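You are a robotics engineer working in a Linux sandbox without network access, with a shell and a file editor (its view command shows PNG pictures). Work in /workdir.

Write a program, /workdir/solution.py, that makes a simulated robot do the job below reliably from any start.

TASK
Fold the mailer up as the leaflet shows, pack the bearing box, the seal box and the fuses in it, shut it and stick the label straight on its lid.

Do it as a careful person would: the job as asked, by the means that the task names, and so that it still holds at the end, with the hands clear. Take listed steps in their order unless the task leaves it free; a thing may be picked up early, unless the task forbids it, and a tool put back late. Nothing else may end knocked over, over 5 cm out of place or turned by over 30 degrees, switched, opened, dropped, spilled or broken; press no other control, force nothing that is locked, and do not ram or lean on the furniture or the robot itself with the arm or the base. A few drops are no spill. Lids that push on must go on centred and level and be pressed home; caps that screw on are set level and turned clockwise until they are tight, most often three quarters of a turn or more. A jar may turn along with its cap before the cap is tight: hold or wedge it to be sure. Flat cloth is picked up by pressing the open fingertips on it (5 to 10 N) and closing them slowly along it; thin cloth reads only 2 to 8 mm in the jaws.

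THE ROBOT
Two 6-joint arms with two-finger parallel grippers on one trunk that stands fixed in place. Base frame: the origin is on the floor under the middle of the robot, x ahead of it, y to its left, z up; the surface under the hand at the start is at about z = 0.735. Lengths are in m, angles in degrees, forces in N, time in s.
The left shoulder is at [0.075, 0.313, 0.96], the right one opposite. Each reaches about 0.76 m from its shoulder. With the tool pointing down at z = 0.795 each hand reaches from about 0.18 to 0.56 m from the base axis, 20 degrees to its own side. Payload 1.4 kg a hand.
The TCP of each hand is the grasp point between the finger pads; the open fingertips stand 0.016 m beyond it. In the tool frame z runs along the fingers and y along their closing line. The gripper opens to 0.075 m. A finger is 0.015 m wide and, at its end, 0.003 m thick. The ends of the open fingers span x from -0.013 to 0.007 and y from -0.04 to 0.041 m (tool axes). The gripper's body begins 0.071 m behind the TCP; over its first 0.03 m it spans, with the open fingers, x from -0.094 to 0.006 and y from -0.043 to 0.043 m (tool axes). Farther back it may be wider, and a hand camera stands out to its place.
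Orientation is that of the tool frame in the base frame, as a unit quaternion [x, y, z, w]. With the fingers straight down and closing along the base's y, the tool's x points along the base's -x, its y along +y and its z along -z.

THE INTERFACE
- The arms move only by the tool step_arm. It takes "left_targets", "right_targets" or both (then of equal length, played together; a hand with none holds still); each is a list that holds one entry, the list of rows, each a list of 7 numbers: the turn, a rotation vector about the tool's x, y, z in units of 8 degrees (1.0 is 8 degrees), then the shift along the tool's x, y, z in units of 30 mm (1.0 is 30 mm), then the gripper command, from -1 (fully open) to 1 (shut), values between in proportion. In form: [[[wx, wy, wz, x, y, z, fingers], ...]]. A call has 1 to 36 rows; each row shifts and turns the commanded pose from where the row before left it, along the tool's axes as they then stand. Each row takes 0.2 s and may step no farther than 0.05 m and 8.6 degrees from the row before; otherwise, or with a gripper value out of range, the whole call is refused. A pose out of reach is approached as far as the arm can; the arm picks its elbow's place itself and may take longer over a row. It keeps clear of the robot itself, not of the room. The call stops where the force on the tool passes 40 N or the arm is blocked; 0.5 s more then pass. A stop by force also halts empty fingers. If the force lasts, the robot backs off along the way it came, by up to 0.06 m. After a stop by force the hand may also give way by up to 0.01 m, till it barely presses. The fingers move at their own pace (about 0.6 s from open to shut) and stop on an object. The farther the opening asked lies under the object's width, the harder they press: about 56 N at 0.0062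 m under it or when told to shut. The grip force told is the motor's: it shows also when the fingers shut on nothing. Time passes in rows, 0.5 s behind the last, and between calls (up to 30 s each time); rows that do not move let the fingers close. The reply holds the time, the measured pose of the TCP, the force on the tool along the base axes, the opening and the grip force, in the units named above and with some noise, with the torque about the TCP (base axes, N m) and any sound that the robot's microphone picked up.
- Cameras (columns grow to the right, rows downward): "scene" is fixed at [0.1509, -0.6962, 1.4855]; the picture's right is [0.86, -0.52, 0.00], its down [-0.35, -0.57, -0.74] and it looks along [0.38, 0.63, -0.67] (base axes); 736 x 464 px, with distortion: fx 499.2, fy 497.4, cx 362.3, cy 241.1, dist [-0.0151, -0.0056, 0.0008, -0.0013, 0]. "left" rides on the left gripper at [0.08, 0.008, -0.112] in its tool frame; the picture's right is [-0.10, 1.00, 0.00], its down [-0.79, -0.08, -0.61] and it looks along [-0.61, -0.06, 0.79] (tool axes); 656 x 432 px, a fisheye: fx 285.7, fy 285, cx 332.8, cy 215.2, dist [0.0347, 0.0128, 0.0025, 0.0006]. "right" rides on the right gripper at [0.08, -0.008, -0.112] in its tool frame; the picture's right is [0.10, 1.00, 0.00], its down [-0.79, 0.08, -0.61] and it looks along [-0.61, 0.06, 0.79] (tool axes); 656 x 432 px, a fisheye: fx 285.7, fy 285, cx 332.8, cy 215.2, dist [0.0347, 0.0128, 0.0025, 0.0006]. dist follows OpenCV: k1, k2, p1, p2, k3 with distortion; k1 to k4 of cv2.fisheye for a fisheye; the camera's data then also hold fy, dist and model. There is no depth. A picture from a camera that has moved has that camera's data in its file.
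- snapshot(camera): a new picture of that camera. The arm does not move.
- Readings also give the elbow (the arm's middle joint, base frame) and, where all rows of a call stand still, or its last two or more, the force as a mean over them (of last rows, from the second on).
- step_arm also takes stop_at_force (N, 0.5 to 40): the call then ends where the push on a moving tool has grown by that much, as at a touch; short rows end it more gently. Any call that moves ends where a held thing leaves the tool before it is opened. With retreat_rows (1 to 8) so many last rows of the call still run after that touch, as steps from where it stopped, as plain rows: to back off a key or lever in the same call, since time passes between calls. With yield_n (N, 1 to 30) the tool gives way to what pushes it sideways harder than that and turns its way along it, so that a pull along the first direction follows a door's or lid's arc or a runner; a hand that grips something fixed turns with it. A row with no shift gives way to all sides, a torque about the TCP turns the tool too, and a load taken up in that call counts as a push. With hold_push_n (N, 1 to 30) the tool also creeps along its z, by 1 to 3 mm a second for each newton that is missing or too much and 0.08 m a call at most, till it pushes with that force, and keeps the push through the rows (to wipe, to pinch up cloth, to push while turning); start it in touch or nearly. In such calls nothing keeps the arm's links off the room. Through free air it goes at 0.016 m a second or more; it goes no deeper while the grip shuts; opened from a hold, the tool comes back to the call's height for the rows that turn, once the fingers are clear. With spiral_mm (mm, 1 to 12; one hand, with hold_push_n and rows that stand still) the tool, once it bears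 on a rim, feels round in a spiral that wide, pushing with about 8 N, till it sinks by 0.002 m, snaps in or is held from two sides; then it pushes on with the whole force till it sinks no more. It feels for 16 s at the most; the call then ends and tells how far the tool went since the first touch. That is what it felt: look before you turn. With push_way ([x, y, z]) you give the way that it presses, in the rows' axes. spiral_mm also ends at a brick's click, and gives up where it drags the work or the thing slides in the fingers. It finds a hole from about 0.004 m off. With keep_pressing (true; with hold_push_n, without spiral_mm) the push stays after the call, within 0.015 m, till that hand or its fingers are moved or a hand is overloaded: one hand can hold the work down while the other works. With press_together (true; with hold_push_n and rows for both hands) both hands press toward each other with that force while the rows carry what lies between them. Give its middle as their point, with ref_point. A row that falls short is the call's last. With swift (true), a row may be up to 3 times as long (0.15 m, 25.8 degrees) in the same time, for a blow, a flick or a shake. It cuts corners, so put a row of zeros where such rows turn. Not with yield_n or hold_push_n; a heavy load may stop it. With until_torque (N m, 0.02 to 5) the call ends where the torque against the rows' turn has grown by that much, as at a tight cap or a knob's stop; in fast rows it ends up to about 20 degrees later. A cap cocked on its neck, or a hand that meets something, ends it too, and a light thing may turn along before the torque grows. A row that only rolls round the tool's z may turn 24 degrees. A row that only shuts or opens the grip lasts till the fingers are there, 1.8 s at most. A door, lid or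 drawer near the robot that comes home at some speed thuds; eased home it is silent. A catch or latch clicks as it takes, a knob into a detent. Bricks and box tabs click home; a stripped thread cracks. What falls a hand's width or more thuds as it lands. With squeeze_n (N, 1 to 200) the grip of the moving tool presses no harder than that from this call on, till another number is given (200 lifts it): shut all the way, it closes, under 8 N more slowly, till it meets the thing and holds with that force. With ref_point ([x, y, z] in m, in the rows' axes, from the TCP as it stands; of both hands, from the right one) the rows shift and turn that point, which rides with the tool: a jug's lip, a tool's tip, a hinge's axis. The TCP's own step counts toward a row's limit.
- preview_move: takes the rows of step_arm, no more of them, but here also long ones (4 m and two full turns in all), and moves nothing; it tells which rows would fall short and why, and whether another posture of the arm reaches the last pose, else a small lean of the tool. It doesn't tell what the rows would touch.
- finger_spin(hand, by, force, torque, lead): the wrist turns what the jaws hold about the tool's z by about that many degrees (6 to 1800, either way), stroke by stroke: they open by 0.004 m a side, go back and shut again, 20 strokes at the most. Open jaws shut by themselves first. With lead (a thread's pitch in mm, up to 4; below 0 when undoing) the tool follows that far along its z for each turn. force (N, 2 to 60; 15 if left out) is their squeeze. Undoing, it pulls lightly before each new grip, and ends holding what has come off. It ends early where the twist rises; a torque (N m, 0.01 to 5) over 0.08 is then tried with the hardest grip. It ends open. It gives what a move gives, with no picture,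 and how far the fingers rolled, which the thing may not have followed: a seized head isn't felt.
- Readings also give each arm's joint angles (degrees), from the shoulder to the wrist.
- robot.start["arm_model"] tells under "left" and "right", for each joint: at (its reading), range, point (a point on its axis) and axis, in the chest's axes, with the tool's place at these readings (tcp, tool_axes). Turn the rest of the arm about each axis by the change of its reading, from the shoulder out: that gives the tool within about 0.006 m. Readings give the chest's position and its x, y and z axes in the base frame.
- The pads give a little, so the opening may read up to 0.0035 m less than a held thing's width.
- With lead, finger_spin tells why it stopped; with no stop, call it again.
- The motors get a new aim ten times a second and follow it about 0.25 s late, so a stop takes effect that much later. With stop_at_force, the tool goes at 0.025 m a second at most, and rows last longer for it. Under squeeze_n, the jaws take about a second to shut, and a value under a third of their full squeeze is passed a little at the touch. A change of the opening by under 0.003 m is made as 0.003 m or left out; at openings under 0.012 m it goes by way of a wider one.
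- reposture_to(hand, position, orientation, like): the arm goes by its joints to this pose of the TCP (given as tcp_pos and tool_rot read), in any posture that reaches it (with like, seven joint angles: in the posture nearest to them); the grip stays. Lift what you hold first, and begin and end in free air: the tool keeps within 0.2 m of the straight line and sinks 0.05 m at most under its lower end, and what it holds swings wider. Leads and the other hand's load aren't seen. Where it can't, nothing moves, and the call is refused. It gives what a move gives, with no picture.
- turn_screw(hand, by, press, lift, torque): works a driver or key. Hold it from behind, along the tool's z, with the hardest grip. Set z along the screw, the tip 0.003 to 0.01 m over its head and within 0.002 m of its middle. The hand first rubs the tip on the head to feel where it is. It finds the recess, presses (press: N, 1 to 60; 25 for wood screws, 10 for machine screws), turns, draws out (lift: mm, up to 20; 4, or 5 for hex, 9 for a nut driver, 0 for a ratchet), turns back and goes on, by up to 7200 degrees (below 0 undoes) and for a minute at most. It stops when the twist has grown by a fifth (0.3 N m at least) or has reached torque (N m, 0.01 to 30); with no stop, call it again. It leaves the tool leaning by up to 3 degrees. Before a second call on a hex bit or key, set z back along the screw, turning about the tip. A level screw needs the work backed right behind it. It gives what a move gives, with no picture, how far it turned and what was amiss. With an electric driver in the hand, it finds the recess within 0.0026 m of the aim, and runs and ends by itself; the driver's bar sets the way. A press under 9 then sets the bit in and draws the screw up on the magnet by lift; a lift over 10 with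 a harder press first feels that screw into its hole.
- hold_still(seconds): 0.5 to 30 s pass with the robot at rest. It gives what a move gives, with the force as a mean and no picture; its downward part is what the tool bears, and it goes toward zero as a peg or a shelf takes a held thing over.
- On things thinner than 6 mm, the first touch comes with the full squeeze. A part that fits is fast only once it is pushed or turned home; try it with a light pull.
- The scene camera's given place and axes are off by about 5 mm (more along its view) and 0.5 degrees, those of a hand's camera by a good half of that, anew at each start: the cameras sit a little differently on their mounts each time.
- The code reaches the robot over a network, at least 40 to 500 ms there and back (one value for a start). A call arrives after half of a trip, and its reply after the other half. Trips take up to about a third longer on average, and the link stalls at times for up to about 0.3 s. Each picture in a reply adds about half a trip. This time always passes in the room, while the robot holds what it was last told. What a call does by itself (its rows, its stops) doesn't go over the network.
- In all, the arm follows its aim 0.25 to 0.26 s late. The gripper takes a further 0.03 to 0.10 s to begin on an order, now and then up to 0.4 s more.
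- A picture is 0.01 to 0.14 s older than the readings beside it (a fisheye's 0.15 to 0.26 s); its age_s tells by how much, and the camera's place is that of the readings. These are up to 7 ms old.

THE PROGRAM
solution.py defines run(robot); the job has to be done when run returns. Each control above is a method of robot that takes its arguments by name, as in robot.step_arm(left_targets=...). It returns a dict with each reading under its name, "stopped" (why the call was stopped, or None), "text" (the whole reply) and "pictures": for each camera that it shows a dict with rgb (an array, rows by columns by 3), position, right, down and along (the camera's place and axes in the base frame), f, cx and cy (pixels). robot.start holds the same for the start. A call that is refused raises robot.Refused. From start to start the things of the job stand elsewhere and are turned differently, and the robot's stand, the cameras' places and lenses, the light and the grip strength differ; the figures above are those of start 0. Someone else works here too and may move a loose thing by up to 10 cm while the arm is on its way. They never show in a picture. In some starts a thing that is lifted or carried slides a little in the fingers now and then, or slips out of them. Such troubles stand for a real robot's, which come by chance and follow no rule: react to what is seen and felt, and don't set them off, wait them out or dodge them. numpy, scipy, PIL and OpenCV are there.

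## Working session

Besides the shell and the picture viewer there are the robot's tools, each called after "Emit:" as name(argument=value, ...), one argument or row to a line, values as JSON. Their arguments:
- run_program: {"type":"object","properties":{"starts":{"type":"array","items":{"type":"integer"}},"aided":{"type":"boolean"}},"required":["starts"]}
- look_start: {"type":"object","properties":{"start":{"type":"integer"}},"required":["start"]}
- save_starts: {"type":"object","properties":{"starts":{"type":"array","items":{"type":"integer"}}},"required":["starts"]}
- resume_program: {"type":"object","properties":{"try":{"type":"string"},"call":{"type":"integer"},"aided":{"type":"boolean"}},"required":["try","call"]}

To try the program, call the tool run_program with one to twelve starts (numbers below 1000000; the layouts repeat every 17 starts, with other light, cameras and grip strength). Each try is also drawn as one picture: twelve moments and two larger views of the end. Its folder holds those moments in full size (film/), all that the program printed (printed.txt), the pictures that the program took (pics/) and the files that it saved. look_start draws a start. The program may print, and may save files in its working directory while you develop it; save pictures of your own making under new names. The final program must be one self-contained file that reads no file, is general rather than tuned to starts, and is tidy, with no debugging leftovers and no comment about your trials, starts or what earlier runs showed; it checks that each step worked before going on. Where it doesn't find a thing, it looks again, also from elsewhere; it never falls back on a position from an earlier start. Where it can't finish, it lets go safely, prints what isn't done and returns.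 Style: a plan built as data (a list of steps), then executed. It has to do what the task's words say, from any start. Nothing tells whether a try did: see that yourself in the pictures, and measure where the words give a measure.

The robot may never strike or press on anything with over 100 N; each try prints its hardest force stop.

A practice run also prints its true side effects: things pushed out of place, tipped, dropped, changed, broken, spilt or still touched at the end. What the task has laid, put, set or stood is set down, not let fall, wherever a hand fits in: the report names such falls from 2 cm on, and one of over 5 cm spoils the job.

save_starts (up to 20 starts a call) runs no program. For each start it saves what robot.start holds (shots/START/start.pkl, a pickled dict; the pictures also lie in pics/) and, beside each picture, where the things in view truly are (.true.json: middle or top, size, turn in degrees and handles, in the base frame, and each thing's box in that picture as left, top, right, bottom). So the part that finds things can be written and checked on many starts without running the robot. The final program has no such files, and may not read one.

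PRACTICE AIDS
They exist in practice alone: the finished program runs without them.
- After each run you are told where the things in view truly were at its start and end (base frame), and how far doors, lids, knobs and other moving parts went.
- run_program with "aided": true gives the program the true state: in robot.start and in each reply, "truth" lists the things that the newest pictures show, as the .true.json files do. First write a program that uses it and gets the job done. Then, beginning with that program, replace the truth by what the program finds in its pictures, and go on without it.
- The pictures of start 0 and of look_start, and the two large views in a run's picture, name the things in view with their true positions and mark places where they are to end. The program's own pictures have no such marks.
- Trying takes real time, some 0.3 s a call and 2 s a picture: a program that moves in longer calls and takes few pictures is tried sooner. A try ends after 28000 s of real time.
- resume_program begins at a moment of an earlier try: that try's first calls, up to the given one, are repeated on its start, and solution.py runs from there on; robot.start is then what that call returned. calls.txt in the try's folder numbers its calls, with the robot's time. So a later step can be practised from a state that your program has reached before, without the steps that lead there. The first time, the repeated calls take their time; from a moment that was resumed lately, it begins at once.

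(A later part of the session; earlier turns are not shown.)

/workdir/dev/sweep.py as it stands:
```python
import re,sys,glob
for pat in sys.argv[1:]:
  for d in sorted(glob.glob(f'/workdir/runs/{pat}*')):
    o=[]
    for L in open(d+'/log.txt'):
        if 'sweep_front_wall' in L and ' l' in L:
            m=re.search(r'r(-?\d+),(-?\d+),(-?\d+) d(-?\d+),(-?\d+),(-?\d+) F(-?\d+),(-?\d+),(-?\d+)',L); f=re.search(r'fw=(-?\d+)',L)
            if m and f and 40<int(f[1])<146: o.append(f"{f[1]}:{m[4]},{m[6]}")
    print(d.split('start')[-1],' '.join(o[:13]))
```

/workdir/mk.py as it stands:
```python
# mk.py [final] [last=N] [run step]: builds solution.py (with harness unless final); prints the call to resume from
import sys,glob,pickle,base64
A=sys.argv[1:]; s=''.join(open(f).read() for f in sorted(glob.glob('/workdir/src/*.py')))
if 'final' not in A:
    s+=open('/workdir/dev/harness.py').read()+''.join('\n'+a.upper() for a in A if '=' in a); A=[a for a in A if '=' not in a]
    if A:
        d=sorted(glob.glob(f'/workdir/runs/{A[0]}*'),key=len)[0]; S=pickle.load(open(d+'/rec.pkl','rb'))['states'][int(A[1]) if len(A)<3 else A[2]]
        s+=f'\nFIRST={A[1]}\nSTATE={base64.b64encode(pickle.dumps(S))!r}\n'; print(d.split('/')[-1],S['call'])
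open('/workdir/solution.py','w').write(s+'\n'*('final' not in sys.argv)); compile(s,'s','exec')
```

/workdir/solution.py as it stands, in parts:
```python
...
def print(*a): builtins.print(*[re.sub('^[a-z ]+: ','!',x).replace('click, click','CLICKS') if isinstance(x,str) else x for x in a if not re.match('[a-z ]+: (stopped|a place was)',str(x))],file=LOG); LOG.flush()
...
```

Emit:
resume_program(
  try="095_start214",
  call=95,
  aided=true,
)

```text
start 214: the program ran to its end; ended at 637 s after 199 calls; force stops 0; side effects: none; picture: runs/096_start214/film.png
truly, at the start (base frame, m): mailer middle [0.454, 0.063, 0.736], turned -85.0 degrees; bearing box middle [0.582, 0.346, 0.753], turned -51.0 degrees; mailer inside top [0.458, 0.063, 0.738], turned -85.0 degrees; seal box middle [0.659, 0.385, 0.758], turned -62.0 degrees; fuses middle [0.735, 0.425, 0.755], turned -52.0 degrees; label middle [0.533, -0.298, 0.81], turned -113.0 degrees; mailer right front ear middle [0.38, -0.059, 0.736], turned to -0.0 degrees (shut 90.0, open 0.0); mailer front wall middle [0.369, 0.055, 0.736], turned to 0.0 degrees (shut 90.0, open 0.0); mailer right outer wall middle [0.465, -0.059, 0.736], turned to -0.0 degrees (shut 90.0, open 0.0); mailer right wall top middle [0.468, -0.092, 0.736], turned to 0.0 degrees (shut 90.0, open 0.0); mailer right inner wall middle [0.471, -0.123, 0.736], turned to 0.0 degrees (shut 90.0, open 0.0); mailer left front ear middle [0.36, 0.17, 0.736], turned to -0.0 degrees (shut 90.0, open 0.0); mailer right back ear middle [0.548, -0.044, 0.736], turned to 0.0 degrees (shut 90.0, open 0.0); mailer left outer wall middle [0.443, 0.185, 0.736], turned to -0.0 degrees (shut 90.0, open 0.0); mailer back wall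 middle [0.539, 0.07, 0.736], turned to -0.0 degrees (shut 90.0, open 0.0); mailer left wall top middle [0.44, 0.217, 0.736], turned to 0.0 degrees (shut 90.0, open 0.0)
truly, at the end (base frame, m): mailer middle [0.375, -0.068, 0.736], turned -89.0 degrees; bearing box middle [0.582, 0.346, 0.753], turned -51.0 degrees; mailer inside top [0.379, -0.068, 0.738], turned -89.0 degrees; seal box middle [0.659, 0.385, 0.758], turned -62.0 degrees; fuses middle [0.735, 0.425, 0.755], turned -52.0 degrees; label middle [0.533, -0.298, 0.81], turned -113.0 degrees; mailer left inner wall middle [0.372, 0.115, 0.763], turned to 1.0 degrees (shut 90.0, open 0.0); mailer right inner wall middle [0.378, -0.251, 0.762], turned to 0.6 degrees (shut 90.0, open 0.0); mailer left wall top middle [0.373, 0.085, 0.753], turned to 1.3 degrees (shut 90.0, open 0.0); mailer right wall top middle [0.378, -0.22, 0.753], turned to 1.2 degrees (shut 90.0, open 0.0); mailer left outer wall middle [0.373, 0.054, 0.744], turned to 15.4 degrees (shut 90.0, open 0.0); mailer right outer wall middle [0.377, -0.189, 0.744], turned to 15.3 degrees (shut 90.0, open 0.0); mailer right front ear middle [0.343, -0.162, 0.766], turned to 80.7 degrees (shut 90.0, open 0.0); mailer left front ear middle [0.341, 0.022, 0.766], turned to 89.4 degrees (shut 90.0, open 0.0); mailer left back ear middle [0.435, 0.025, 0.773], turned to 86.1 degrees (shut 90.0, open 0.0); mailer right back ear middle [0.438, -0.16, 0.773], turned to 82.6 degrees (shut 90.0, open 0.0)
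truly, parts that move: mailer right front ear turns from 90 (shut) to 0 (open) degrees: -0 at the start, -58.5 to 157 on the way, 80.7 at the end; mailer front wall turns from 90 (shut) to 0 (open) degrees: 0 at the start, -0.2 to 155 on the way, 86.7 at the end; mailer right outer wall turns from 90 (shut) to 0 (open) degrees: -0 at the start, -0 to 38.8 on the way, 15.3 at the end; mailer right wall top turns from 90 (shut) to 0 (open) degrees: 0 at the start, 0 to 2 on the way, 1.2 at the end; mailer right inner wall turns from 90 (shut) to 0 (open) degrees: 0 at the start, 0 to 0.6 on the way, 0.6 at the end; mailer left front ear turns from 90 (shut) to 0 (open) degrees: -0 at the start, -58.5 to 166.5 on the way, 89.4 at the end; mailer right back ear turns from 90 (shut) to 0 (open) degrees: 0 at the start, 0 to 161.3 on the way, 82.6 at the end; mailer left outer wall turns from 90 (shut) to 0 (open) degrees: -0 at the start, -0 to 38.8 on the way, 15.4 at the end
reached all cpu 22
```

```bash
cd /workdir && ./lg 096; python dev/sweep.py 096; ./lg 096 1 | sed -n 12,45p | cut -c1-170
```

```text
== 096_start214
#1[145] @393,-72,9 fw=91 lfe=-28 rfe=-28 #2[163] @393,-72,9 rbe=17 #3[188] @392,26,10 rbe=83 #4[229] @374,-65,0 bw=42 lbe=87 #5[258] @386,-65,-0 lfe=89 #6[274] @385,-67,-1 rfe=81 #7[284] @379,-65,2 row=15 #8[294] @378,-66,1 low=15 

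214 44:-9,-2 46:-10,-2 49:-11,-1 52:-11,-1 56:-10,1 62:-8,2 77:2,5 101:8,3 116:9,1 126:4,1 134:1,0 137:1,0 140:0,0
  [115] r-123,-54,39 d2,0,2 F0,0,-1 w40.0 go
  [117] r-113,-45,6 d-1,0,1 F1,0,-3 w40.0 sweep_front_wall
  [118] r-109,-45,19 d-3,0,1 F4,0,0 w40.3 l10,42,4 d-1,2,1 F-3,0,-19 w0.0 sweep_front_wall fw=26(14)
  [119] r-104,-45,26 d-5,0,-2 F4,0,2 w40.3 l10,42,4 d0,2,1 F-3,0,-19 w0.0 sweep_front_wall fw=35(14)
  [120] r-99,-47,31 d-6,-2,-1 F5,0,2 w40.3 l10,42,3 d-1,2,-0 F-3,0,-19 w0.0 sweep_front_wall fw=40(14)
  [121] r-97,-47,33 d-9,-2,-2 F5,0,1 w40.3 l10,42,4 d0,2,-0 F-3,0,-19 w0.0 sweep_front_wall fw=44(14)
  [122] r-95,-47,35 d-10,-2,-2 F5,0,1 w40.3 l11,42,4 d0,1,0 F-4,0,-20 w0.0 sweep_front_wall fw=46(14)
  [123] r-94,-47,36 d-11,-2,-1 F6,0,1 w40.3 l10,43,3 d-1,2,-1 F-4,0,-19 w0.0 sweep_front_wall fw=49(14)
  [124] r-91,-47,38 d-11,-2,-1 F6,1,0 w40.3 l10,43,3 d-1,3,-1 F-5,0,-19 w0.0 sweep_front_wall fw=52(14)
  [125] r-88,-47,41 d-10,-2,1 F6,1,-2 w40.3 l10,43,3 d-1,2,-1 F-6,0,-19 w0.0 sweep_front_wall fw=56(14)
  [126] r-83,-47,44 d-8,-2,2 F6,1,-3 w40.3 l10,43,3 d-1,3,-1 F-6,0,-20 w0.0 sweep_front_wall fw=62(14)
  [127] r-69,-45,49 d2,0,5 F5,1,-2 w40.3 l9,43,3 d-1,3,-1 F-5,0,-19 w0.0 sweep_front_wall fw=77(14)
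  [128] r-48,-45,49 d8,0,3 F4,0,0 w40.3 l10,42,3 d-1,2,-1 F-3,0,-19 w0.0 sweep_front_wall fw=101(14)
  [129] r-36,-45,45 d9,0,1 F4,0,-1 w40.3 l10,42,3 d0,2,-1 F-2,0,-19 w0.0 sweep_front_wall fw=116(14)
  [130] r-29,-45,42 d4,0,1 F3,0,-2 w40.3 l11,41,4 d1,1,0 F-2,0,-19 w0.0 sweep_front_wall fw=126(14)
  [131] r-24,-44,38 d1,1,0 F3,0,-2 w40.3 l12,41,4 d1,1,0 F-1,0,-19 w0.0 sweep_front_wall fw=134(14)
  [132] r-22,-45,36 d1,0,0 F5,0,-6 w40.3 l12,41,4 d1,1,0 F-1,0,-19 w0.0 sweep_front_wall fw=137(14)
  [133] r-21,-45,35 d0,0,0 F6,0,-8 w40.3 l12,41,4 d1,1,0 F-2,0,-19 w0.0 sweep_front_wall rfe=-9(1) lfe=-9(0) fw=140(14)
  [134] r-20,-45,33 d-1,0,0 F6,0,-9 w40.3 l12,41,4 d1,1,0 F-2,0,-19 w0.0 sweep_front_wall rfe=-15(1) lfe=-15(0) fw=142(14)
  [135] r-18,-45,32 d-1,0,0 F7,0,-11 w40.7 l11,41,4 d0,1,-0 F-2,0,-19 w0.0 sweep_front_wall rfe=-21(1) lfe=-21(0) fw=144(14)
  [136] r-17,-45,30 d-2,0,1 F8,0,-13 w40.3 l11,41,4 d1,1,0 F-2,0,-19 w0.0 sweep_front_wall rfe=-28(1) lfe=-28(0) fw=147(14)
  [137] r-16,-45,29 d-1,0,-0 F8,0,-16 w40.7 l11,41,4 d0,1,-0 F-2,0,-19 w0.0 sweep_front_wall rfe=-34(1) lfe=-34(0) fw=149(14)
  [139] r-71,-45,84 d1,0,1 F0,0,-2 w40.0 l13,40,4 d2,0,0 F0,0,-19 w0.0 sweep_front_wall M2,-1,2 rfe=-28(1) lfe=-28(0) fw=91(14)
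  [140] l9,39,44 d-1,-1,-0 F0,0,-1 w0.0 lift_off M2,-1,2 rfe=-28(-20) lfe=-28(-20)
  [141] r-57,-259,175 d1,0,0 F0,0,-1 w10.1 go M2,-1,2 lfe=-28(-20)
  [142] l9,267,174 d0,1,-1 F0,0,-0 w0.0 go M2,-1,2 rfe=-28(-20) lfe=-28(-20)
[145] @393,-72,9 fw=91 lfe=-28 rfe=-28 
```

```bash
cd /workdir && rm -rf tmp/src_097 && cp -r src tmp/src_097 && python mk.py final && cp solution.py tmp/final_097.py && wc solution.py && python -c "import solution; print(len(solution.PLAN))" && head -40 solution.py && grep -n 'open(\|pickle\|truth' solution.py
```

```text
  2394  13560 113178 solution.py
21
"""Folds a card mailer, packs three items in it, shuts it and sticks the label on its lid.

The job is the list PLAN at the end of this file. After each step the cameras compare the mailer with a model of it,
and the step is done again if it has not worked. Lengths are in mm and angles in degrees; a hand's pose is that of
the point between its fingertips.
"""
import re
from collections import namedtuple
from collections.abc import Callable
from contextlib import suppress
from dataclasses import dataclass, field, replace
from functools import cached_property, lru_cache, partial
from itertools import product

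import cv2
import numpy as np
from scipy.ndimage import gaussian_filter1d
from scipy.optimize import least_squares
from scipy.spatial.distance import cdist
from scipy.spatial.transform import Rotation

HANDS = ("left", "right")
SIDE = {"left": 1, "right": -1}
OTHER = {"left": "right", "right": "left"}


# ---------------------------------------------------------------- geometry

def unit(v):
    v = np.asarray(v, float)
    return v / np.linalg.norm(v, axis=-1, keepdims=True)


def rot(vector):
    return cv2.Rodrigues(np.asarray(vector, float))[0]


def rotvec(R):
    return Rotation.from_matrix(R).as_rotvec() if R[0, 0] + R[1, 1] + R[2, 2] < 0 else _small_rotvec(R)
```

Emit:
run_program(
  starts=[300,301,302,303,304,305,312,313,314,315,316],
)

```text
start 300: the program ran to its end; ended at 1506 s after 632 calls; force stops 0; side effects: none; picture: runs/097_start300/film.png
truly, at the start (base frame, m): mailer middle [0.468, -0.093, 0.736], turned -69.0 degrees; bearing box middle [0.54, 0.306, 0.753], turned -159.0 degrees; mailer inside top [0.472, -0.092, 0.738], turned -69.0 degrees; seal box middle [0.554, 0.221, 0.758], turned -170.0 degrees; fuses middle [0.568, 0.136, 0.755], turned -160.0 degrees; label middle [0.407, -0.498, 0.81], turned -78.0 degrees; mailer front wall middle [0.389, -0.123, 0.736], turned to 0.0 degrees (shut 90.0, open 0.0); mailer left front ear middle [0.349, -0.016, 0.736], turned to -0.0 degrees (shut 90.0, open 0.0); mailer right front ear middle [0.43, -0.23, 0.736], turned to -0.0 degrees (shut 90.0, open 0.0); mailer left outer wall middle [0.425, 0.021, 0.736], turned to -0.0 degrees (shut 90.0, open 0.0); mailer left wall top middle [0.414, 0.052, 0.736], turned to 0.0 degrees (shut 90.0, open 0.0); mailer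 right outer wall middle [0.512, -0.208, 0.736], turned to -0.0 degrees (shut 90.0, open 0.0); mailer left inner wall middle [0.403, 0.081, 0.736], turned to 0.0 degrees (shut 90.0, open 0.0); mailer right wall top middle [0.523, -0.238, 0.736], turned to 0.0 degrees (shut 90.0, open 0.0); mailer back wall middle [0.549, -0.063, 0.736], turned to -0.0 degrees (shut 90.0, open 0.0); mailer left back ear middle [0.507, 0.044, 0.736], turned to 0.0 degrees (shut 90.0, open 0.0)
truly, at the end (base frame, m): label middle [0.404, -0.047, 0.794], turned -84.0 degrees; mailer left wall top middle [0.395, 0.044, 0.795], turned to 82.8 degrees (shut 90.0, open 0.0); mailer right wall top middle [0.414, -0.135, 0.795], turned to 82.3 degrees (shut 90.0, open 0.0); mailer right outer wall middle [0.414, -0.139, 0.766], turned to 89.6 degrees (shut 90.0, open 0.0); mailer left outer wall middle [0.395, 0.047, 0.766], turned to 89.6 degrees (shut 90.0, open 0.0); label feeder middle [0.449, -0.489, 0.772], turned -78.0 degrees; mailer right inner wall middle [0.413, -0.132, 0.767], turned to 96.9 degrees (shut 90.0, open 0.0); mailer left inner wall middle [0.396, 0.04, 0.767], turned to 96.4 degrees (shut 90.0, open 0.0); spares board middle [0.554, 0.221, 0.739], turned -163.0 degrees; mailer lid middle [0.405, -0.046, 0.792], turned to 91.3 degrees (shut 90.0, open 0.0); mailer front wall middle [0.348, -0.052, 0.765], turned to 89.3 degrees (shut 90.0, open 0.0); mailer tuck flap middle [0.351, -0.051, 0.764], turned to 88.3 degrees (shut 90.0, open 0.0)
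truly, parts that move: mailer front wall turns from 90 (shut) to 0 (open) degrees: 0 at the start, -0.1 to 150.7 on the way, 89.3 at the end; mailer left front ear turns from 90 (shut) to 0 (open) degrees: -0 at the start, -43.1 to 169.4 on the way, 89.5 at the end; mailer right front ear turns from 90 (shut) to 0 (open) degrees: -0 at the start, -43.1 to 157.2 on the way, 89.5 at the end; mailer left outer wall turns from 90 (shut) to 0 (open) degrees: -0 at the start, -0 to 90.4 on the way, 89.6 at the end; mailer left wall top turns from 90 (shut) to 0 (open) degrees: 0 at the start, -0.2 to 98.9 on the way, 82.8 at the end; mailer right outer wall turns from 90 (shut) to 0 (open) degrees: -0 at the start, -0 to 90.4 on the way, 89.6 at the end; mailer left inner wall turns from 90 (shut) to 0 (open) degrees: 0 at the start, 0 to 99.2 on the way, 96.4 at the end; mailer right wall top turns from 90 (shut) to 0 (open) degrees: 0 at the start, 0 to 98.8 on the way, 82.3 at the end

start 301: the program ran to its end; ended at 1339 s after 558 calls; force stops 0; side effects: none; picture: runs/097_start301/film.png
truly, at the start (base frame, m): mailer middle [0.391, -0.077, 0.736], turned -119.0 degrees; bearing box middle [0.249, 0.307, 0.753], turned -106.0 degrees; mailer inside top [0.394, -0.079, 0.738], turned -119.0 degrees; seal box middle [0.324, 0.267, 0.758], turned -117.0 degrees; fuses middle [0.4, 0.226, 0.755], turned -107.0 degrees; label middle [0.316, -0.449, 0.81], turned -84.0 degrees; mailer right front ear middle [0.262, -0.137, 0.736], turned to -0.0 degrees (shut 90.0, open 0.0); mailer right outer wall middle [0.332, -0.184, 0.736], turned to -0.0 degrees (shut 90.0, open 0.0); mailer right wall top middle [0.316, -0.213, 0.736],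 turned to 0.0 degrees (shut 90.0, open 0.0); mailer front wall middle [0.316, -0.036, 0.736], turned to 0.0 degrees (shut 90.0, open 0.0); mailer right inner wall middle [0.301, -0.24, 0.736], turned to 0.0 degrees (shut 90.0, open 0.0); mailer right back ear middle [0.409, -0.218, 0.736], turned to 0.0 degrees (shut 90.0, open 0.0); spares board middle [0.324, 0.267, 0.739], turned -110.0 degrees; mailer back wall middle [0.466, -0.118, 0.736], turned to -0.0 degrees (shut 90.0, open 0.0); mailer left front ear middle [0.372, 0.064, 0.736], turned to -0.0 degrees (shut 90.0, open 0.0); mailer left outer wall middle [0.45, 0.03, 0.736], turned to -0.0 degrees (shut 90.0, open 0.0)
truly, at the end (base frame, m): label middle [0.424, -0.054, 0.794], turned -83.0 degrees; label feeder middle [0.358, -0.445, 0.772], turned -84.0 degrees; spares board middle [0.324, 0.267, 0.739], turned -110.0 degrees; mailer left wall top middle [0.407, 0.035, 0.795], turned to 84.2 degrees (shut 90.0, open 0.0); mailer right wall top middle [0.431, -0.144, 0.795], turned to 83.2 degrees (shut 90.0, open 0.0); mailer left outer wall middle [0.407, 0.039, 0.766], turned to 89.5 degrees (shut 90.0, open 0.0); mailer right outer wall middle [0.432, -0.147, 0.766], turned to 89.6 degrees (shut 90.0, open 0.0); mailer left inner wall middle [0.408, 0.032, 0.767], turned to 95.0 degrees (shut 90.0, open 0.0); mailer right inner wall middle [0.431, -0.14, 0.767], turned to 96.0 degrees (shut 90.0, open 0.0); mailer left lid wing middle [0.409, 0.026, 0.771], turned to 94.8 degrees (shut 90.0, open 0.0); mailer right lid wing middle [0.43, -0.132, 0.771], turned to 99.4 degrees (shut 90.0, open 0.0); mailer lid middle [0.42, -0.054, 0.792], turned to 91.4 degrees (shut 90.0, open 0.0); mailer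 front wall middle [0.363, -0.062, 0.765], turned to 89.4 degrees (shut 90.0, open 0.0); mailer tuck flap middle [0.366, -0.061, 0.764], turned to 88.1 degrees (shut 90.0, open 0.0); mailer back wall middle [0.475, -0.047, 0.766], turned to 91.0 degrees (shut 90.0, open 0.0)
truly, parts that move: mailer right front ear turns from 90 (shut) to 0 (open) degrees: -0 at the start, -68.3 to 155.4 on the way, 89.5 at the end; mailer right outer wall turns from 90 (shut) to 0 (open) degrees: -0 at the start, -0 to 90.4 on the way, 89.6 at the end; mailer right wall top turns from 90 (shut) to 0 (open) degrees: 0 at the start, 0 to 99.7 on the way, 83.2 at the end; mailer front wall turns from 90 (shut) to 0 (open) degrees: 0 at the start, 0 to 157.9 on the way, 89.4 at the end; mailer right inner wall turns from 90 (shut) to 0 (open) degrees: 0 at the start, 0 to 99.1 on the way, 96 at the end; mailer right back ear turns from 90 (shut) to 0 (open) degrees: 0 at the start, -0.1 to 156.5 on the way, 89.5 at the end; mailer back wall turns from 90 (shut) to 0 (open) degrees: -0 at the start, -0 to 91.4 on the way, 91 at the end; mailer left front ear turns from 90 (shut) to 0 (open) degrees: -0 at the start, -68.3 to 163.4 on the way, 89.5 at the end

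start 302: the program ran to its end; ended at 1358 s after 555 calls; force stops 1, the hardest at 40 N; side effects: none; picture: runs/097_start302/film.png
truly, at the start (base frame, m): mailer middle [0.387, -0.134, 0.736], turned -59.0 degrees; bearing box middle [0.263, 0.357, 0.753], turned -112.0 degrees; mailer inside top [0.391, -0.132, 0.738], turned -59.0 degrees; seal box middle [0.334, 0.309, 0.758], turned -123.0 degrees; fuses middle [0.405, 0.261, 0.755], turned -113.0 degrees; label middle [0.338, -0.472, 0.81], turned -64.0 degrees; mailer left outer wall middle [0.325, -0.029, 0.736], turned to -0.0 degrees (shut 90.0, open 0.0); mailer left front ear middle [0.257, -0.078, 0.736], turned to -0.0 degrees (shut 90.0, open 0.0); mailer front wall middle [0.314, -0.177, 0.736], turned to 0.0 degrees (shut 90.0, open 0.0); mailer left wall top middle [0.309, -0.001, 0.736], turned to 0.0 degrees (shut 90.0, open 0.0); mailer left inner wall middle [0.293, 0.027, 0.736], turned to 0.0 degrees (shut 90.0, open 0.0); mailer left back ear middle [0.402, 0.008, 0.736], turned to 0.0 degrees (shut 90.0, open 0.0); mailer back wall middle [0.461, -0.091, 0.736], turned to -0.0 degrees (shut 90.0, open 0.0); mailer right front ear middle [0.373, -0.276, 0.736], turned to -0.0 degrees (shut 90.0, open 0.0); mailer right outer wall middle [0.45, -0.24, 0.736], turned to -0.0 degrees (shut 90.0, open 0.0); mailer left lid wing middle [0.482, 0.041, 0.736], turned to 0.0 degrees (shut 90.0, open 0.0)
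truly, at the end (base frame, m): label middle [0.408, -0.058, 0.794], turned -82.0 degrees; label feeder middle [0.377, -0.453, 0.772], turned -63.0 degrees; spares board middle [0.336, 0.31, 0.739], turned -116.0 degrees; mailer left wall top middle [0.39, 0.032, 0.795], turned to 81.9 degrees (shut 90.0, open 0.0); mailer right wall top middle [0.417, -0.146, 0.795], turned to 82.1 degrees (shut 90.0, open 0.0); mailer left outer wall middle [0.39, 0.035, 0.766], turned to 89.6 degrees (shut 90.0, open 0.0); mailer left inner wall middle [0.391, 0.028, 0.767], turned to 97.4 degrees (shut 90.0, open 0.0); mailer right outer wall middle [0.417, -0.15, 0.766], turned to 89.6 degrees (shut 90.0, open 0.0); mailer right inner wall middle [0.416, -0.143, 0.767], turned to 97.1 degrees (shut 90.0, open 0.0); mailer right lid wing middle [0.416, -0.136, 0.771], turned to 96.0 degrees (shut 90.0, open 0.0); mailer lid middle [0.404, -0.057, 0.792], turned to 91.4 degrees (shut 90.0, open 0.0); mailer front wall middle [0.347, -0.065, 0.765], turned to 89.4 degrees (shut 90.0, open 0.0); mailer tuck flap middle [0.35, -0.065, 0.764], turned to 88.1 degrees (shut 90.0, open 0.0); mailer back wall middle [0.459, -0.049, 0.766], turned to 91.0 degrees (shut 90.0, open 0.0)
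truly, parts that move: mailer left outer wall turns from 90 (shut) to 0 (open) degrees: -0 at the start, -0 to 90.4 on the way, 89.6 at the end; mailer left front ear turns from 90 (shut) to 0 (open) degrees: -0 at the start, -69.1 to 170.1 on the way, 89.5 at the end; mailer front wall turns from 90 (shut) to 0 (open) degrees: 0 at the start, 0 to 158.1 on the way, 89.4 at the end; mailer left wall top turns from 90 (shut) to 0 (open) degrees: 0 at the start, 0 to 98.6 on the way, 81.9 at the end; mailer left inner wall turns from 90 (shut) to 0 (open) degrees: 0 at the start, -0.1 to 109.4 on the way, 97.4 at the end; mailer left back ear turns from 90 (shut) to 0 (open) degrees: 0 at the start, 0 to 171.7 on the way, 89.5 at the end; mailer back wall turns from 90 (shut) to 0 (open) degrees: -0 at the start, -0 to 91.4 on the way, 91 at the end; mailer right front ear turns from 90 (shut) to 0 (open) degrees: -0 at the start, -69.1 to 158 on the way, 89.5 at the end
lift the front wall: stopped in row 3 (right hand): the force on the tool passed its limit at 40 N (the readings are from after the stop); the commanded pose is now the measured one

start 303: the program ran to its end; ended at 1270 s after 561 calls; force stops 0; side effects: none; picture: runs/097_start303/film.png
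truly, at the start (base frame, m): mailer middle [0.375, -0.109, 0.736], turned -113.0 degrees; bearing box middle [0.534, 0.243, 0.753], turned 80.0 degrees; mailer inside top [0.378, -0.11, 0.738], turned -113.0 degrees; seal box middle [0.454, 0.275, 0.758], turned 69.0 degrees; fuses middle [0.375, 0.306, 0.755], turned 79.0 degrees; label middle [0.36, -0.468, 0.81], turned -83.0 degrees; mailer front wall middle [0.296, -0.075, 0.736], turned to 0.0 degrees (shut 90.0, open 0.0); mailer right front ear middle [0.252, -0.181, 0.736], turned to -0.0 degrees (shut 90.0, open 0.0); mailer right outer wall middle [0.327, -0.221, 0.736], turned to -0.0 degrees (shut 90.0, open 0.0); mailer right wall top middle [0.314, -0.251, 0.736], turned to 0.0 degrees (shut 90.0, open 0.0); mailer back wall middle [0.454, -0.142, 0.736], turned to -0.0 degrees (shut 90.0, open 0.0); mailer right inner wall middle [0.302, -0.28, 0.736], turned to 0.0 degrees (shut 90.0, open 0.0); mailer right back ear middle [0.407, -0.247, 0.736], turned to 0.0 degrees (shut 90.0, open 0.0); mailer left front ear middle [0.342, 0.03, 0.736], turned to -0.0 degrees (shut 90.0, open 0.0); mailer left outer wall middle [0.423, 0.004, 0.736], turned to -0.0 degrees (shut 90.0, open 0.0); mailer left wall top middle [0.435, 0.034, 0.736], turned to 0.0 degrees (shut 90.0, open 0.0)
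truly, at the end (base frame, m): label middle [0.418, -0.052, 0.794], turned -84.0 degrees; spares board middle [0.455, 0.275, 0.739], turned 76.0 degrees; label feeder middle [0.402, -0.463, 0.772], turned -83.0 degrees; mailer left wall top middle [0.405, 0.039, 0.795], turned to 83.6 degrees (shut 90.0, open 0.0); mailer right wall top middle [0.427, -0.14, 0.795], turned to 81.3 degrees (shut 90.0, open 0.0); mailer left outer wall middle [0.405, 0.043, 0.766], turned to 89.6 degrees (shut 90.0, open 0.0); mailer left inner wall middle [0.405, 0.036, 0.767], turned to 95.6 degrees (shut 90.0, open 0.0); mailer left lid wing middle [0.407, 0.03, 0.771], turned to 94.0 degrees (shut 90.0, open 0.0); mailer right outer wall middle [0.427, -0.143, 0.766], turned to 89.6 degrees (shut 90.0, open 0.0); mailer right inner wall middle [0.426, -0.136, 0.767], turned to 97.9 degrees (shut 90.0, open 0.0); mailer lid middle [0.416, -0.05, 0.792], turned to 91.4 degrees (shut 90.0, open 0.0); mailer front wall middle [0.36, -0.057, 0.765], turned to 89.4 degrees (shut 90.0, open 0.0); mailer tuck flap middle [0.363, -0.057, 0.764], turned to 88.2 degrees (shut 90.0, open 0.0); mailer back wall middle [0.471, -0.043, 0.766], turned to 91.0 degrees (shut 90.0, open 0.0); mailer leaflet middle [0.776, 0.029, 0.868], turned -81.0 degrees
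truly, parts that move: mailer front wall turns from 90 (shut) to 0 (open) degrees: 0 at the start, 0 to 153.7 on the way, 89.4 at the end; mailer right front ear turns from 90 (shut) to 0 (open) degrees: -0 at the start, -54.1 to 157.2 on the way, 89.5 at the end; mailer right outer wall turns from 90 (shut) to 0 (open) degrees: -0 at the start, -0 to 90.4 on the way, 89.6 at the end; mailer right wall top turns from 90 (shut) to 0 (open) degrees: 0 at the start, 0 to 98.3 on the way, 81.3 at the end; mailer back wall turns from 90 (shut) to 0 (open) degrees: -0 at the start, -0 to 92.3 on the way, 91 at the end; mailer right inner wall turns from 90 (shut) to 0 (open) degrees: 0 at the start, 0 to 109.3 on the way, 97.9 at the end; mailer right back ear turns from 90 (shut) to 0 (open) degrees: 0 at the start, -0.1 to 157.4 on the way, 89.5 at the end; mailer left front ear turns from 90 (shut) to 0 (open) degrees: -0 at the start, -54.1 to 165.6 on the way, 89.5 at the end
lock the left side wall: the side wall jams on the ears
fold the tuck flap: the mailer has moved

start 304: the program ran to its end; ended at 1359 s after 599 calls; force stops 0; side effects: none; picture: runs/097_start304/film.png
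truly, at the start (base frame, m): mailer middle [0.33, -0.163, 0.736], turned 21.0 degrees; bearing box middle [0.374, 0.251, 0.753], turned -47.0 degrees; mailer inside top [0.328, -0.16, 0.738], turned 21.0 degrees; seal box middle [0.448, 0.295, 0.758], turned -58.0 degrees; fuses middle [0.521, 0.34, 0.755], turned -48.0 degrees; label middle [0.351, -0.415, 0.81], turned -105.0 degrees; mailer back wall middle [0.298, -0.084, 0.736], turned to -0.0 degrees (shut 90.0, open 0.0); mailer tuck flap middle [0.238, 0.069, 0.736], turned to -0.0 degrees (shut 90.0, open 0.0); mailer right lid wing middle [0.363, 0.033, 0.736], turned to 0.0 degrees (shut 90.0, open 0.0); mailer right back ear middle [0.406, -0.043, 0.736], turned to 0.0 degrees (shut 90.0, open 0.0); mailer lid middle [0.268, -0.006, 0.736], turned to -0.0 degrees (shut 90.0, open 0.0); mailer left back ear middle [0.192, -0.127, 0.736], turned to 0.0 degrees (shut 90.0, open 0.0); mailer right outer wall middle [0.444, -0.119, 0.736], turned to -0.0 degrees (shut 90.0, open 0.0); mailer front wall middle [0.361, -0.243, 0.736], turned to 0.0 degrees (shut 90.0, open 0.0); mailer left outer wall middle [0.216, -0.208, 0.736], turned to -0.0 degrees (shut 90.0, open 0.0); mailer right wall top middle [0.474, -0.107, 0.736], turned to 0.0 degrees (shut 90.0, open 0.0)
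truly, at the end (base frame, m): label middle [0.412, -0.057, 0.794], turned -82.0 degrees; label feeder middle [0.392, -0.426, 0.772], turned -105.0 degrees; spares board middle [0.448, 0.296, 0.739], turned -51.0 degrees; mailer right wall top middle [0.426, -0.148, 0.795], turned to 81.3 degrees (shut 90.0, open 0.0); mailer left wall top middle [0.4, 0.031, 0.795], turned to 83.7 degrees (shut 90.0, open 0.0); mailer right outer wall middle [0.427, -0.151, 0.766], turned to 89.6 degrees (shut 90.0, open 0.0); mailer left outer wall middle [0.399, 0.034, 0.766], turned to 89.6 degrees (shut 90.0, open 0.0); mailer right inner wall middle [0.426, -0.144, 0.767], turned to 97.9 degrees (shut 90.0, open 0.0); mailer left inner wall middle [0.401, 0.027, 0.767], turned to 95.5 degrees (shut 90.0, open 0.0); mailer lid middle [0.414, -0.059, 0.792], turned to 91.2 degrees (shut 90.0, open 0.0); mailer front wall middle [0.357, -0.067, 0.765], turned to 89.2 degrees (shut 90.0, open 0.0); mailer tuck flap middle [0.36, -0.067, 0.764], turned to 88.4 degrees (shut 90.0, open 0.0); mailer back wall middle [0.468, -0.05, 0.766], turned to 91.2 degrees (shut 90.0, open 0.0); mailer leaflet middle [0.747, -0.163, 0.868], turned -81.0 degrees
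truly, parts that move: mailer back wall turns from 90 (shut) to 0 (open) degrees: -0 at the start, -0.1 to 92.2 on the way, 91.2 at the end; mailer tuck flap turns from 90 (shut) to 0 (open) degrees: -0 at the start, -0 to 132.8 on the way, 88.4 at the end; mailer right lid wing turns from 90 (shut) to 0 (open) degrees: 0 at the start, -0.5 to 172 on the way, 93.1 at the end; mailer right back ear turns from 90 (shut) to 0 (open) degrees: 0 at the start, 0 to 168.2 on the way, 89.5 at the end; mailer lid turns from 90 (shut) to 0 (open) degrees: -0 at the start, -4.7 to 91.5 on the way, 91.2 at the end; mailer left back ear turns from 90 (shut) to 0 (open) degrees: 0 at the start, 0 to 172 on the way, 89.5 at the end; mailer right outer wall turns from 90 (shut) to 0 (open) degrees: -0 at the start, -0 to 90.4 on the way, 89.6 at the end; mailer front wall turns from 90 (shut) to 0 (open) degrees: 0 at the start, 0 to 158.3 on the way, 89.2 at the end

start 305: the program ran to its end; ended at 1400 s after 617 calls; force stops 0; side effects: none; picture: runs/097_start305/film.png
truly, at the start (base frame, m): mailer middle [0.355, 0.048, 0.736], turned -73.0 degrees; bearing box middle [0.34, 0.42, 0.753], turned -120.0 degrees; mailer inside top [0.359, 0.049, 0.738], turned -73.0 degrees; seal box middle [0.404, 0.362, 0.758], turned -131.0 degrees; fuses middle [0.467, 0.304, 0.755], turned -121.0 degrees; label middle [0.427, -0.32, 0.81], turned -95.0 degrees; mailer right front ear middle [0.309, -0.087, 0.736], turned to -0.0 degrees (shut 90.0, open 0.0); mailer front wall middle [0.273, 0.022, 0.736], turned to 0.0 degrees (shut 90.0, open 0.0); mailer left inner wall middle [0.299, 0.226, 0.736], turned to 0.0 degrees (shut 90.0, open 0.0);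 spares board middle [0.404, 0.362, 0.739], turned -124.0 degrees; mailer right outer wall middle [0.391, -0.069, 0.736], turned to -0.0 degrees (shut 90.0, open 0.0); mailer left wall top middle [0.309, 0.196, 0.736], turned to 0.0 degrees (shut 90.0, open 0.0); mailer right wall top middle [0.401, -0.1, 0.736], turned to 0.0 degrees (shut 90.0, open 0.0); mailer left outer wall middle [0.318, 0.165, 0.736], turned to -0.0 degrees (shut 90.0, open 0.0); mailer right inner wall middle [0.41, -0.13, 0.736], turned to 0.0 degrees (shut 90.0, open 0.0); mailer left back ear middle [0.401, 0.183, 0.736], turned to 0.0 degrees (shut 90.0, open 0.0)
truly, at the end (base frame, m): label middle [0.396, -0.055, 0.794], turned -92.0 degrees; label feeder middle [0.47, -0.324, 0.772], turned -95.0 degrees; mailer right wall top middle [0.392, -0.146, 0.795], turned to 81.7 degrees (shut 90.0, open 0.0); mailer left wall top middle [0.397, 0.034, 0.795], turned to 82.1 degrees (shut 90.0, open 0.0); mailer right outer wall middle [0.392, -0.15, 0.766], turned to 89.6 degrees (shut 90.0, open 0.0); spares board middle [0.404, 0.362, 0.739], turned -124.0 degrees; mailer right inner wall middle [0.392, -0.143, 0.767], turned to 97.5 degrees (shut 90.0, open 0.0); mailer right lid wing middle [0.393, -0.137, 0.771], turned to 94.4 degrees (shut 90.0, open 0.0); mailer left outer wall middle [0.397, 0.037, 0.766], turned to 89.6 degrees (shut 90.0, open 0.0); mailer left inner wall middle [0.397, 0.03, 0.767], turned to 97.2 degrees (shut 90.0, open 0.0); mailer lid middle [0.395, -0.056, 0.792], turned to 91.3 degrees (shut 90.0, open 0.0); mailer front wall middle [0.338, -0.055, 0.765], turned to 89.3 degrees (shut 90.0, open 0.0); mailer tuck flap middle [0.341, -0.055, 0.764],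 turned to 88.3 degrees (shut 90.0, open 0.0)
truly, parts that move: mailer right front ear turns from 90 (shut) to 0 (open) degrees: -0 at the start, -39.7 to 156.6 on the way, 89.5 at the end; mailer front wall turns from 90 (shut) to 0 (open) degrees: 0 at the start, 0 to 149.8 on the way, 89.3 at the end; mailer left inner wall turns from 90 (shut) to 0 (open) degrees: 0 at the start, 0 to 101.3 on the way, 97.2 at the end; mailer right outer wall turns from 90 (shut) to 0 (open) degrees: -0 at the start, -0.1 to 90.4 on the way, 89.6 at the end; mailer left wall top turns from 90 (shut) to 0 (open) degrees: 0 at the start, 0 to 99.2 on the way, 82.1 at the end; mailer right wall top turns from 90 (shut) to 0 (open) degrees: 0 at the start, 0 to 98.6 on the way, 81.7 at the end; mailer left outer wall turns from 90 (shut) to 0 (open) degrees: -0 at the start, -0 to 90.4 on the way, 89.6 at the end; mailer right inner wall turns from 90 (shut) to 0 (open) degrees: 0 at the start, 0 to 99.8 on the way, 97.5 at the end

start 312: the program ran to its end; ended at 1230 s after 522 calls; force stops 0; side effects: none; picture: runs/097_start312/film.png
truly, at the start (base frame, m): mailer middle [0.439, -0.142, 0.736], turned -107.0 degrees; bearing box middle [0.41, 0.249, 0.753], turned -31.0 degrees; mailer inside top [0.443, -0.144, 0.738], turned -107.0 degrees; seal box middle [0.469, 0.312, 0.758], turned -42.0 degrees; fuses middle [0.527, 0.375, 0.755], turned -32.0 degrees; label middle [0.41, -0.443, 0.81], turned -107.0 degrees; mailer front wall middle [0.357, -0.118, 0.736], turned to 0.0 degrees (shut 90.0, open 0.0); mailer right front ear middle [0.325, -0.228, 0.736], turned to -0.0 degrees (shut 90.0, open 0.0); mailer left front ear middle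 [0.391, -0.008, 0.736], turned to -0.0 degrees (shut 90.0, open 0.0); mailer left inner wall middle [0.493, 0.036, 0.736], turned to 0.0 degrees (shut 90.0, open 0.0); spares board middle [0.469, 0.312, 0.739], turned -35.0 degrees; mailer left wall top middle [0.483, 0.006, 0.736], turned to 0.0 degrees (shut 90.0, open 0.0); mailer right outer wall middle [0.404, -0.26, 0.736], turned to -0.0 degrees (shut 90.0, open 0.0); mailer left outer wall middle [0.474, -0.025, 0.736], turned to -0.0 degrees (shut 90.0, open 0.0); mailer right wall top middle [0.394, -0.291, 0.736], turned to 0.0 degrees (shut 90.0, open 0.0); mailer right inner wall middle [0.385, -0.321, 0.736], turned to 0.0 degrees (shut 90.0, open 0.0)
truly, at the end (base frame, m): label middle [0.401, -0.045, 0.794], turned -83.0 degrees; label feeder middle [0.452, -0.455, 0.772], turned -107.0 degrees; mailer right wall top middle [0.406, -0.136, 0.795], turned to 81.8 degrees (shut 90.0, open 0.0); mailer left wall top middle [0.384, 0.043, 0.795], turned to 81.5 degrees (shut 90.0, open 0.0); spares board middle [0.469, 0.312, 0.739], turned -35.0 degrees; mailer left outer wall middle [0.384, 0.047, 0.766], turned to 89.6 degrees (shut 90.0, open 0.0); mailer right outer wall middle [0.407, -0.139, 0.766], turned to 89.6 degrees (shut 90.0, open 0.0); mailer right inner wall middle [0.406, -0.132, 0.767], turned to 97.5 degrees (shut 90.0, open 0.0); mailer left inner wall middle [0.384, 0.04, 0.767], turned to 97.7 degrees (shut 90.0, open 0.0); mailer lid middle [0.396, -0.046, 0.792], turned to 91.4 degrees (shut 90.0, open 0.0); mailer front wall middle [0.339, -0.053, 0.765], turned to 89.4 degrees (shut 90.0, open 0.0); mailer tuck flap middle [0.342, -0.053, 0.764], turned to 88.2 degrees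 (shut 90.0, open 0.0)
truly, parts that move: mailer front wall turns from 90 (shut) to 0 (open) degrees: 0 at the start, -0.1 to 153.8 on the way, 89.4 at the end; mailer right front ear turns from 90 (shut) to 0 (open) degrees: -0 at the start, -54.6 to 156.2 on the way, 89.5 at the end; mailer left front ear turns from 90 (shut) to 0 (open) degrees: -0 at the start, -54.6 to 166.9 on the way, 89.5 at the end; mailer left inner wall turns from 90 (shut) to 0 (open) degrees: 0 at the start, 0 to 109.1 on the way, 97.7 at the end; mailer left wall top turns from 90 (shut) to 0 (open) degrees: 0 at the start, 0 to 99.2 on the way, 81.5 at the end; mailer right outer wall turns from 90 (shut) to 0 (open) degrees: -0 at the start, -0 to 90.4 on the way, 89.6 at the end; mailer left outer wall turns from 90 (shut) to 0 (open) degrees: -0 at the start, -0 to 90.4 on the way, 89.6 at the end; mailer right wall top turns from 90 (shut) to 0 (open) degrees: 0 at the start, 0 to 99 on the way, 81.8 at the end

start 313: the program ran to its end; ended at 1438 s after 632 calls; force stops 0; side effects: none; picture: runs/097_start313/film.png
truly, at the start (base frame, m): mailer middle [0.343, 0.021, 0.736], turned -64.0 degrees; bearing box middle [0.547, 0.353, 0.753], turned 85.0 degrees; mailer inside top [0.347, 0.023, 0.738], turned -64.0 degrees; seal box middle [0.465, 0.377, 0.758], turned 74.0 degrees; fuses middle [0.383, 0.402, 0.755], turned 84.0 degrees; label middle [0.422, -0.311, 0.81], turned -98.0 degrees; mailer front wall middle [0.266, -0.016, 0.736], turned to 0.0 degrees (shut 90.0, open 0.0); mailer left front ear middle [0.217, 0.087, 0.736], turned to -0.0 degrees (shut 90.0, open 0.0); mailer left back ear middle [0.368, 0.161, 0.736],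 turned to 0.0 degrees (shut 90.0, open 0.0); mailer left lid wing middle [0.45, 0.189, 0.736], turned to 0.0 degrees (shut 90.0, open 0.0); mailer right front ear middle [0.318, -0.119, 0.736], turned to -0.0 degrees (shut 90.0, open 0.0); mailer left outer wall middle [0.289, 0.131, 0.736], turned to -0.0 degrees (shut 90.0, open 0.0); mailer left inner wall middle [0.261, 0.189, 0.736], turned to 0.0 degrees (shut 90.0, open 0.0); spares board middle [0.465, 0.377, 0.739], turned 81.0 degrees; mailer left wall top middle [0.275, 0.16, 0.736], turned to 0.0 degrees (shut 90.0, open 0.0); mailer right outer wall middle [0.397, -0.089, 0.736], turned to -0.0 degrees (shut 90.0, open 0.0)
truly, at the end (base frame, m): label middle [0.389, -0.054, 0.794], turned -88.0 degrees; label feeder middle [0.465, -0.317, 0.772], turned -98.0 degrees; mailer right wall top middle [0.392, -0.145, 0.795], turned to 81.0 degrees (shut 90.0, open 0.0); mailer left wall top middle [0.382, 0.035, 0.795], turned to 82.9 degrees (shut 90.0, open 0.0); mailer right outer wall middle [0.392, -0.148, 0.766], turned to 89.6 degrees (shut 90.0, open 0.0); mailer left outer wall middle [0.382, 0.039, 0.766], turned to 89.6 degrees (shut 90.0, open 0.0); mailer right inner wall middle [0.392, -0.141, 0.767], turned to 98.2 degrees (shut 90.0, open 0.0); mailer right lid wing middle [0.392, -0.135, 0.771], turned to 93.4 degrees (shut 90.0, open 0.0); mailer left inner wall middle [0.382, 0.032, 0.767], turned to 96.3 degrees (shut 90.0, open 0.0); spares board middle [0.465, 0.378, 0.739], turned 81.0 degrees; mailer lid middle [0.388, -0.055, 0.792], turned to 91.3 degrees (shut 90.0, open 0.0); mailer front wall middle [0.33, -0.058, 0.765], turned to 89.3 degrees (shut 90.0, open 0.0); mailer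 tuck flap middle [0.333, -0.058, 0.764], turned to 88.3 degrees (shut 90.0, open 0.0); mailer back wall middle [0.443, -0.051, 0.766], turned to 91.1 degrees (shut 90.0, open 0.0); mailer leaflet middle [0.742, 0.002, 0.868], turned -108.0 degrees
truly, parts that move: mailer front wall turns from 90 (shut) to 0 (open) degrees: 0 at the start, 0 to 156.1 on the way, 89.3 at the end; mailer left front ear turns from 90 (shut) to 0 (open) degrees: -0 at the start, -62.1 to 168.8 on the way, 89.5 at the end; mailer left back ear turns from 90 (shut) to 0 (open) degrees: 0 at the start, 0 to 168.1 on the way, 89.5 at the end; mailer left lid wing turns from 90 (shut) to 0 (open) degrees: 0 at the start, -2.3 to 172 on the way, 94.5 at the end; mailer right front ear turns from 90 (shut) to 0 (open) degrees: -0 at the start, -62.1 to 156.6 on the way, 89.5 at the end; mailer left outer wall turns from 90 (shut) to 0 (open) degrees: -0 at the start, -0 to 90.4 on the way, 89.6 at the end; mailer left inner wall turns from 90 (shut) to 0 (open) degrees: 0 at the start, 0 to 103 on the way, 96.3 at the end; mailer left wall top turns from 90 (shut) to 0 (open) degrees: 0 at the start, 0 to 99.3 on the way, 82.9 at the end

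start 314: the program ran to its end; ended at 1411 s after 584 calls; force stops 0; side effects: none; picture: runs/097_start314/film.png
truly, at the start (base frame, m): mailer middle [0.331, -0.167, 0.736], turned -107.0 degrees; bearing box middle [0.31, 0.315, 0.753], turned -121.0 degrees; mailer inside top [0.335, -0.169, 0.738], turned -107.0 degrees; seal box middle [0.373, 0.257, 0.758], turned -132.0 degrees; fuses middle [0.436, 0.199, 0.755], turned -122.0 degrees; label middle [0.37, -0.475, 0.81], turned -72.0 degrees; mailer back wall middle [0.413, -0.193, 0.736], turned to -0.0 degrees (shut 90.0, open 0.0); mailer front wall middle [0.249, -0.142, 0.736], turned to 0.0 degrees (shut 90.0, open 0.0); mailer right outer wall middle [0.294, -0.284, 0.736], turned to -0.0 degrees (shut 90.0, open 0.0); mailer right back ear middle [0.377, -0.302, 0.736], turned to 0.0 degrees (shut 90.0, open 0.0); mailer left outer wall middle [0.367, -0.051, 0.736], turned to -0.0 degrees (shut 90.0, open 0.0); mailer left back ear middle [0.445, -0.083, 0.736], turned to 0.0 degrees (shut 90.0, open 0.0); mailer lid middle [0.493, -0.218, 0.736], turned to -0.0 degrees (shut 90.0, open 0.0); mailer right wall top middle [0.285, -0.315, 0.736], turned to 0.0 degrees (shut 90.0, open 0.0); mailer right front ear middle [0.216, -0.252, 0.736], turned to -0.0 degrees (shut 90.0, open 0.0); mailer left wall top middle [0.377, -0.02, 0.736], turned to 0.0 degrees (shut 90.0, open 0.0)
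truly, at the end (base frame, m): label middle [0.404, -0.047, 0.794], turned -88.0 degrees; spares board middle [0.373, 0.257, 0.739], turned -125.0 degrees; label feeder middle [0.41, -0.462, 0.772], turned -72.0 degrees; mailer left wall top middle [0.399, 0.044, 0.795], turned to 81.7 degrees (shut 90.0, open 0.0); mailer right wall top middle [0.405, -0.136, 0.795], turned to 86.6 degrees (shut 90.0, open 0.0); mailer left outer wall middle [0.399, 0.047, 0.766], turned to 89.6 degrees (shut 90.0, open 0.0); mailer right outer wall middle [0.405, -0.139, 0.766], turned to 89.5 degrees (shut 90.0, open 0.0); mailer left inner wall middle [0.399, 0.04, 0.767], turned to 97.5 degrees (shut 90.0, open 0.0); mailer right inner wall middle [0.405, -0.132, 0.766], turned to 92.7 degrees (shut 90.0, open 0.0); mailer left lid wing middle [0.399, 0.034, 0.771], turned to 94.6 degrees (shut 90.0, open 0.0); mailer right lid wing middle [0.405, -0.126, 0.771], turned to 93.8 degrees (shut 90.0, open 0.0); mailer lid middle [0.402, -0.046, 0.792], turned to 91.3 degrees (shut 90.0, open 0.0); mailer front wall middle [0.345, -0.048, 0.765], turned to 89.3 degrees (shut 90.0, open 0.0); mailer tuck flap middle [0.348, -0.048, 0.764], turned to 88.3 degrees (shut 90.0, open 0.0); mailer leaflet middle [0.739, -0.1, 0.868], turned -89.0 degrees
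truly, parts that move: mailer back wall turns from 90 (shut) to 0 (open) degrees: -0 at the start, -0 to 91.3 on the way, 91.1 at the end; mailer front wall turns from 90 (shut) to 0 (open) degrees: 0 at the start, 0 to 157.3 on the way, 89.3 at the end; mailer right outer wall turns from 90 (shut) to 0 (open) degrees: -0 at the start, -0 to 90.4 on the way, 89.5 at the end; mailer right back ear turns from 90 (shut) to 0 (open) degrees: 0 at the start, 0 to 159.1 on the way, 89.5 at the end; mailer left outer wall turns from 90 (shut) to 0 (open) degrees: -0 at the start, -0 to 90.4 on the way, 89.6 at the end; mailer left back ear turns from 90 (shut) to 0 (open) degrees: 0 at the start, -0.1 to 172 on the way, 89.5 at the end; mailer lid turns from 90 (shut) to 0 (open) degrees: -0 at the start, -4.8 to 91.5 on the way, 91.3 at the end; mailer right wall top turns from 90 (shut) to 0 (open) degrees: 0 at the start, 0 to 99.5 on the way, 86.6 at the end

start 315: the program ran to its end; ended at 1700 s after 638 calls; force stops 0; side effects: none; picture: runs/097_start315/film.png
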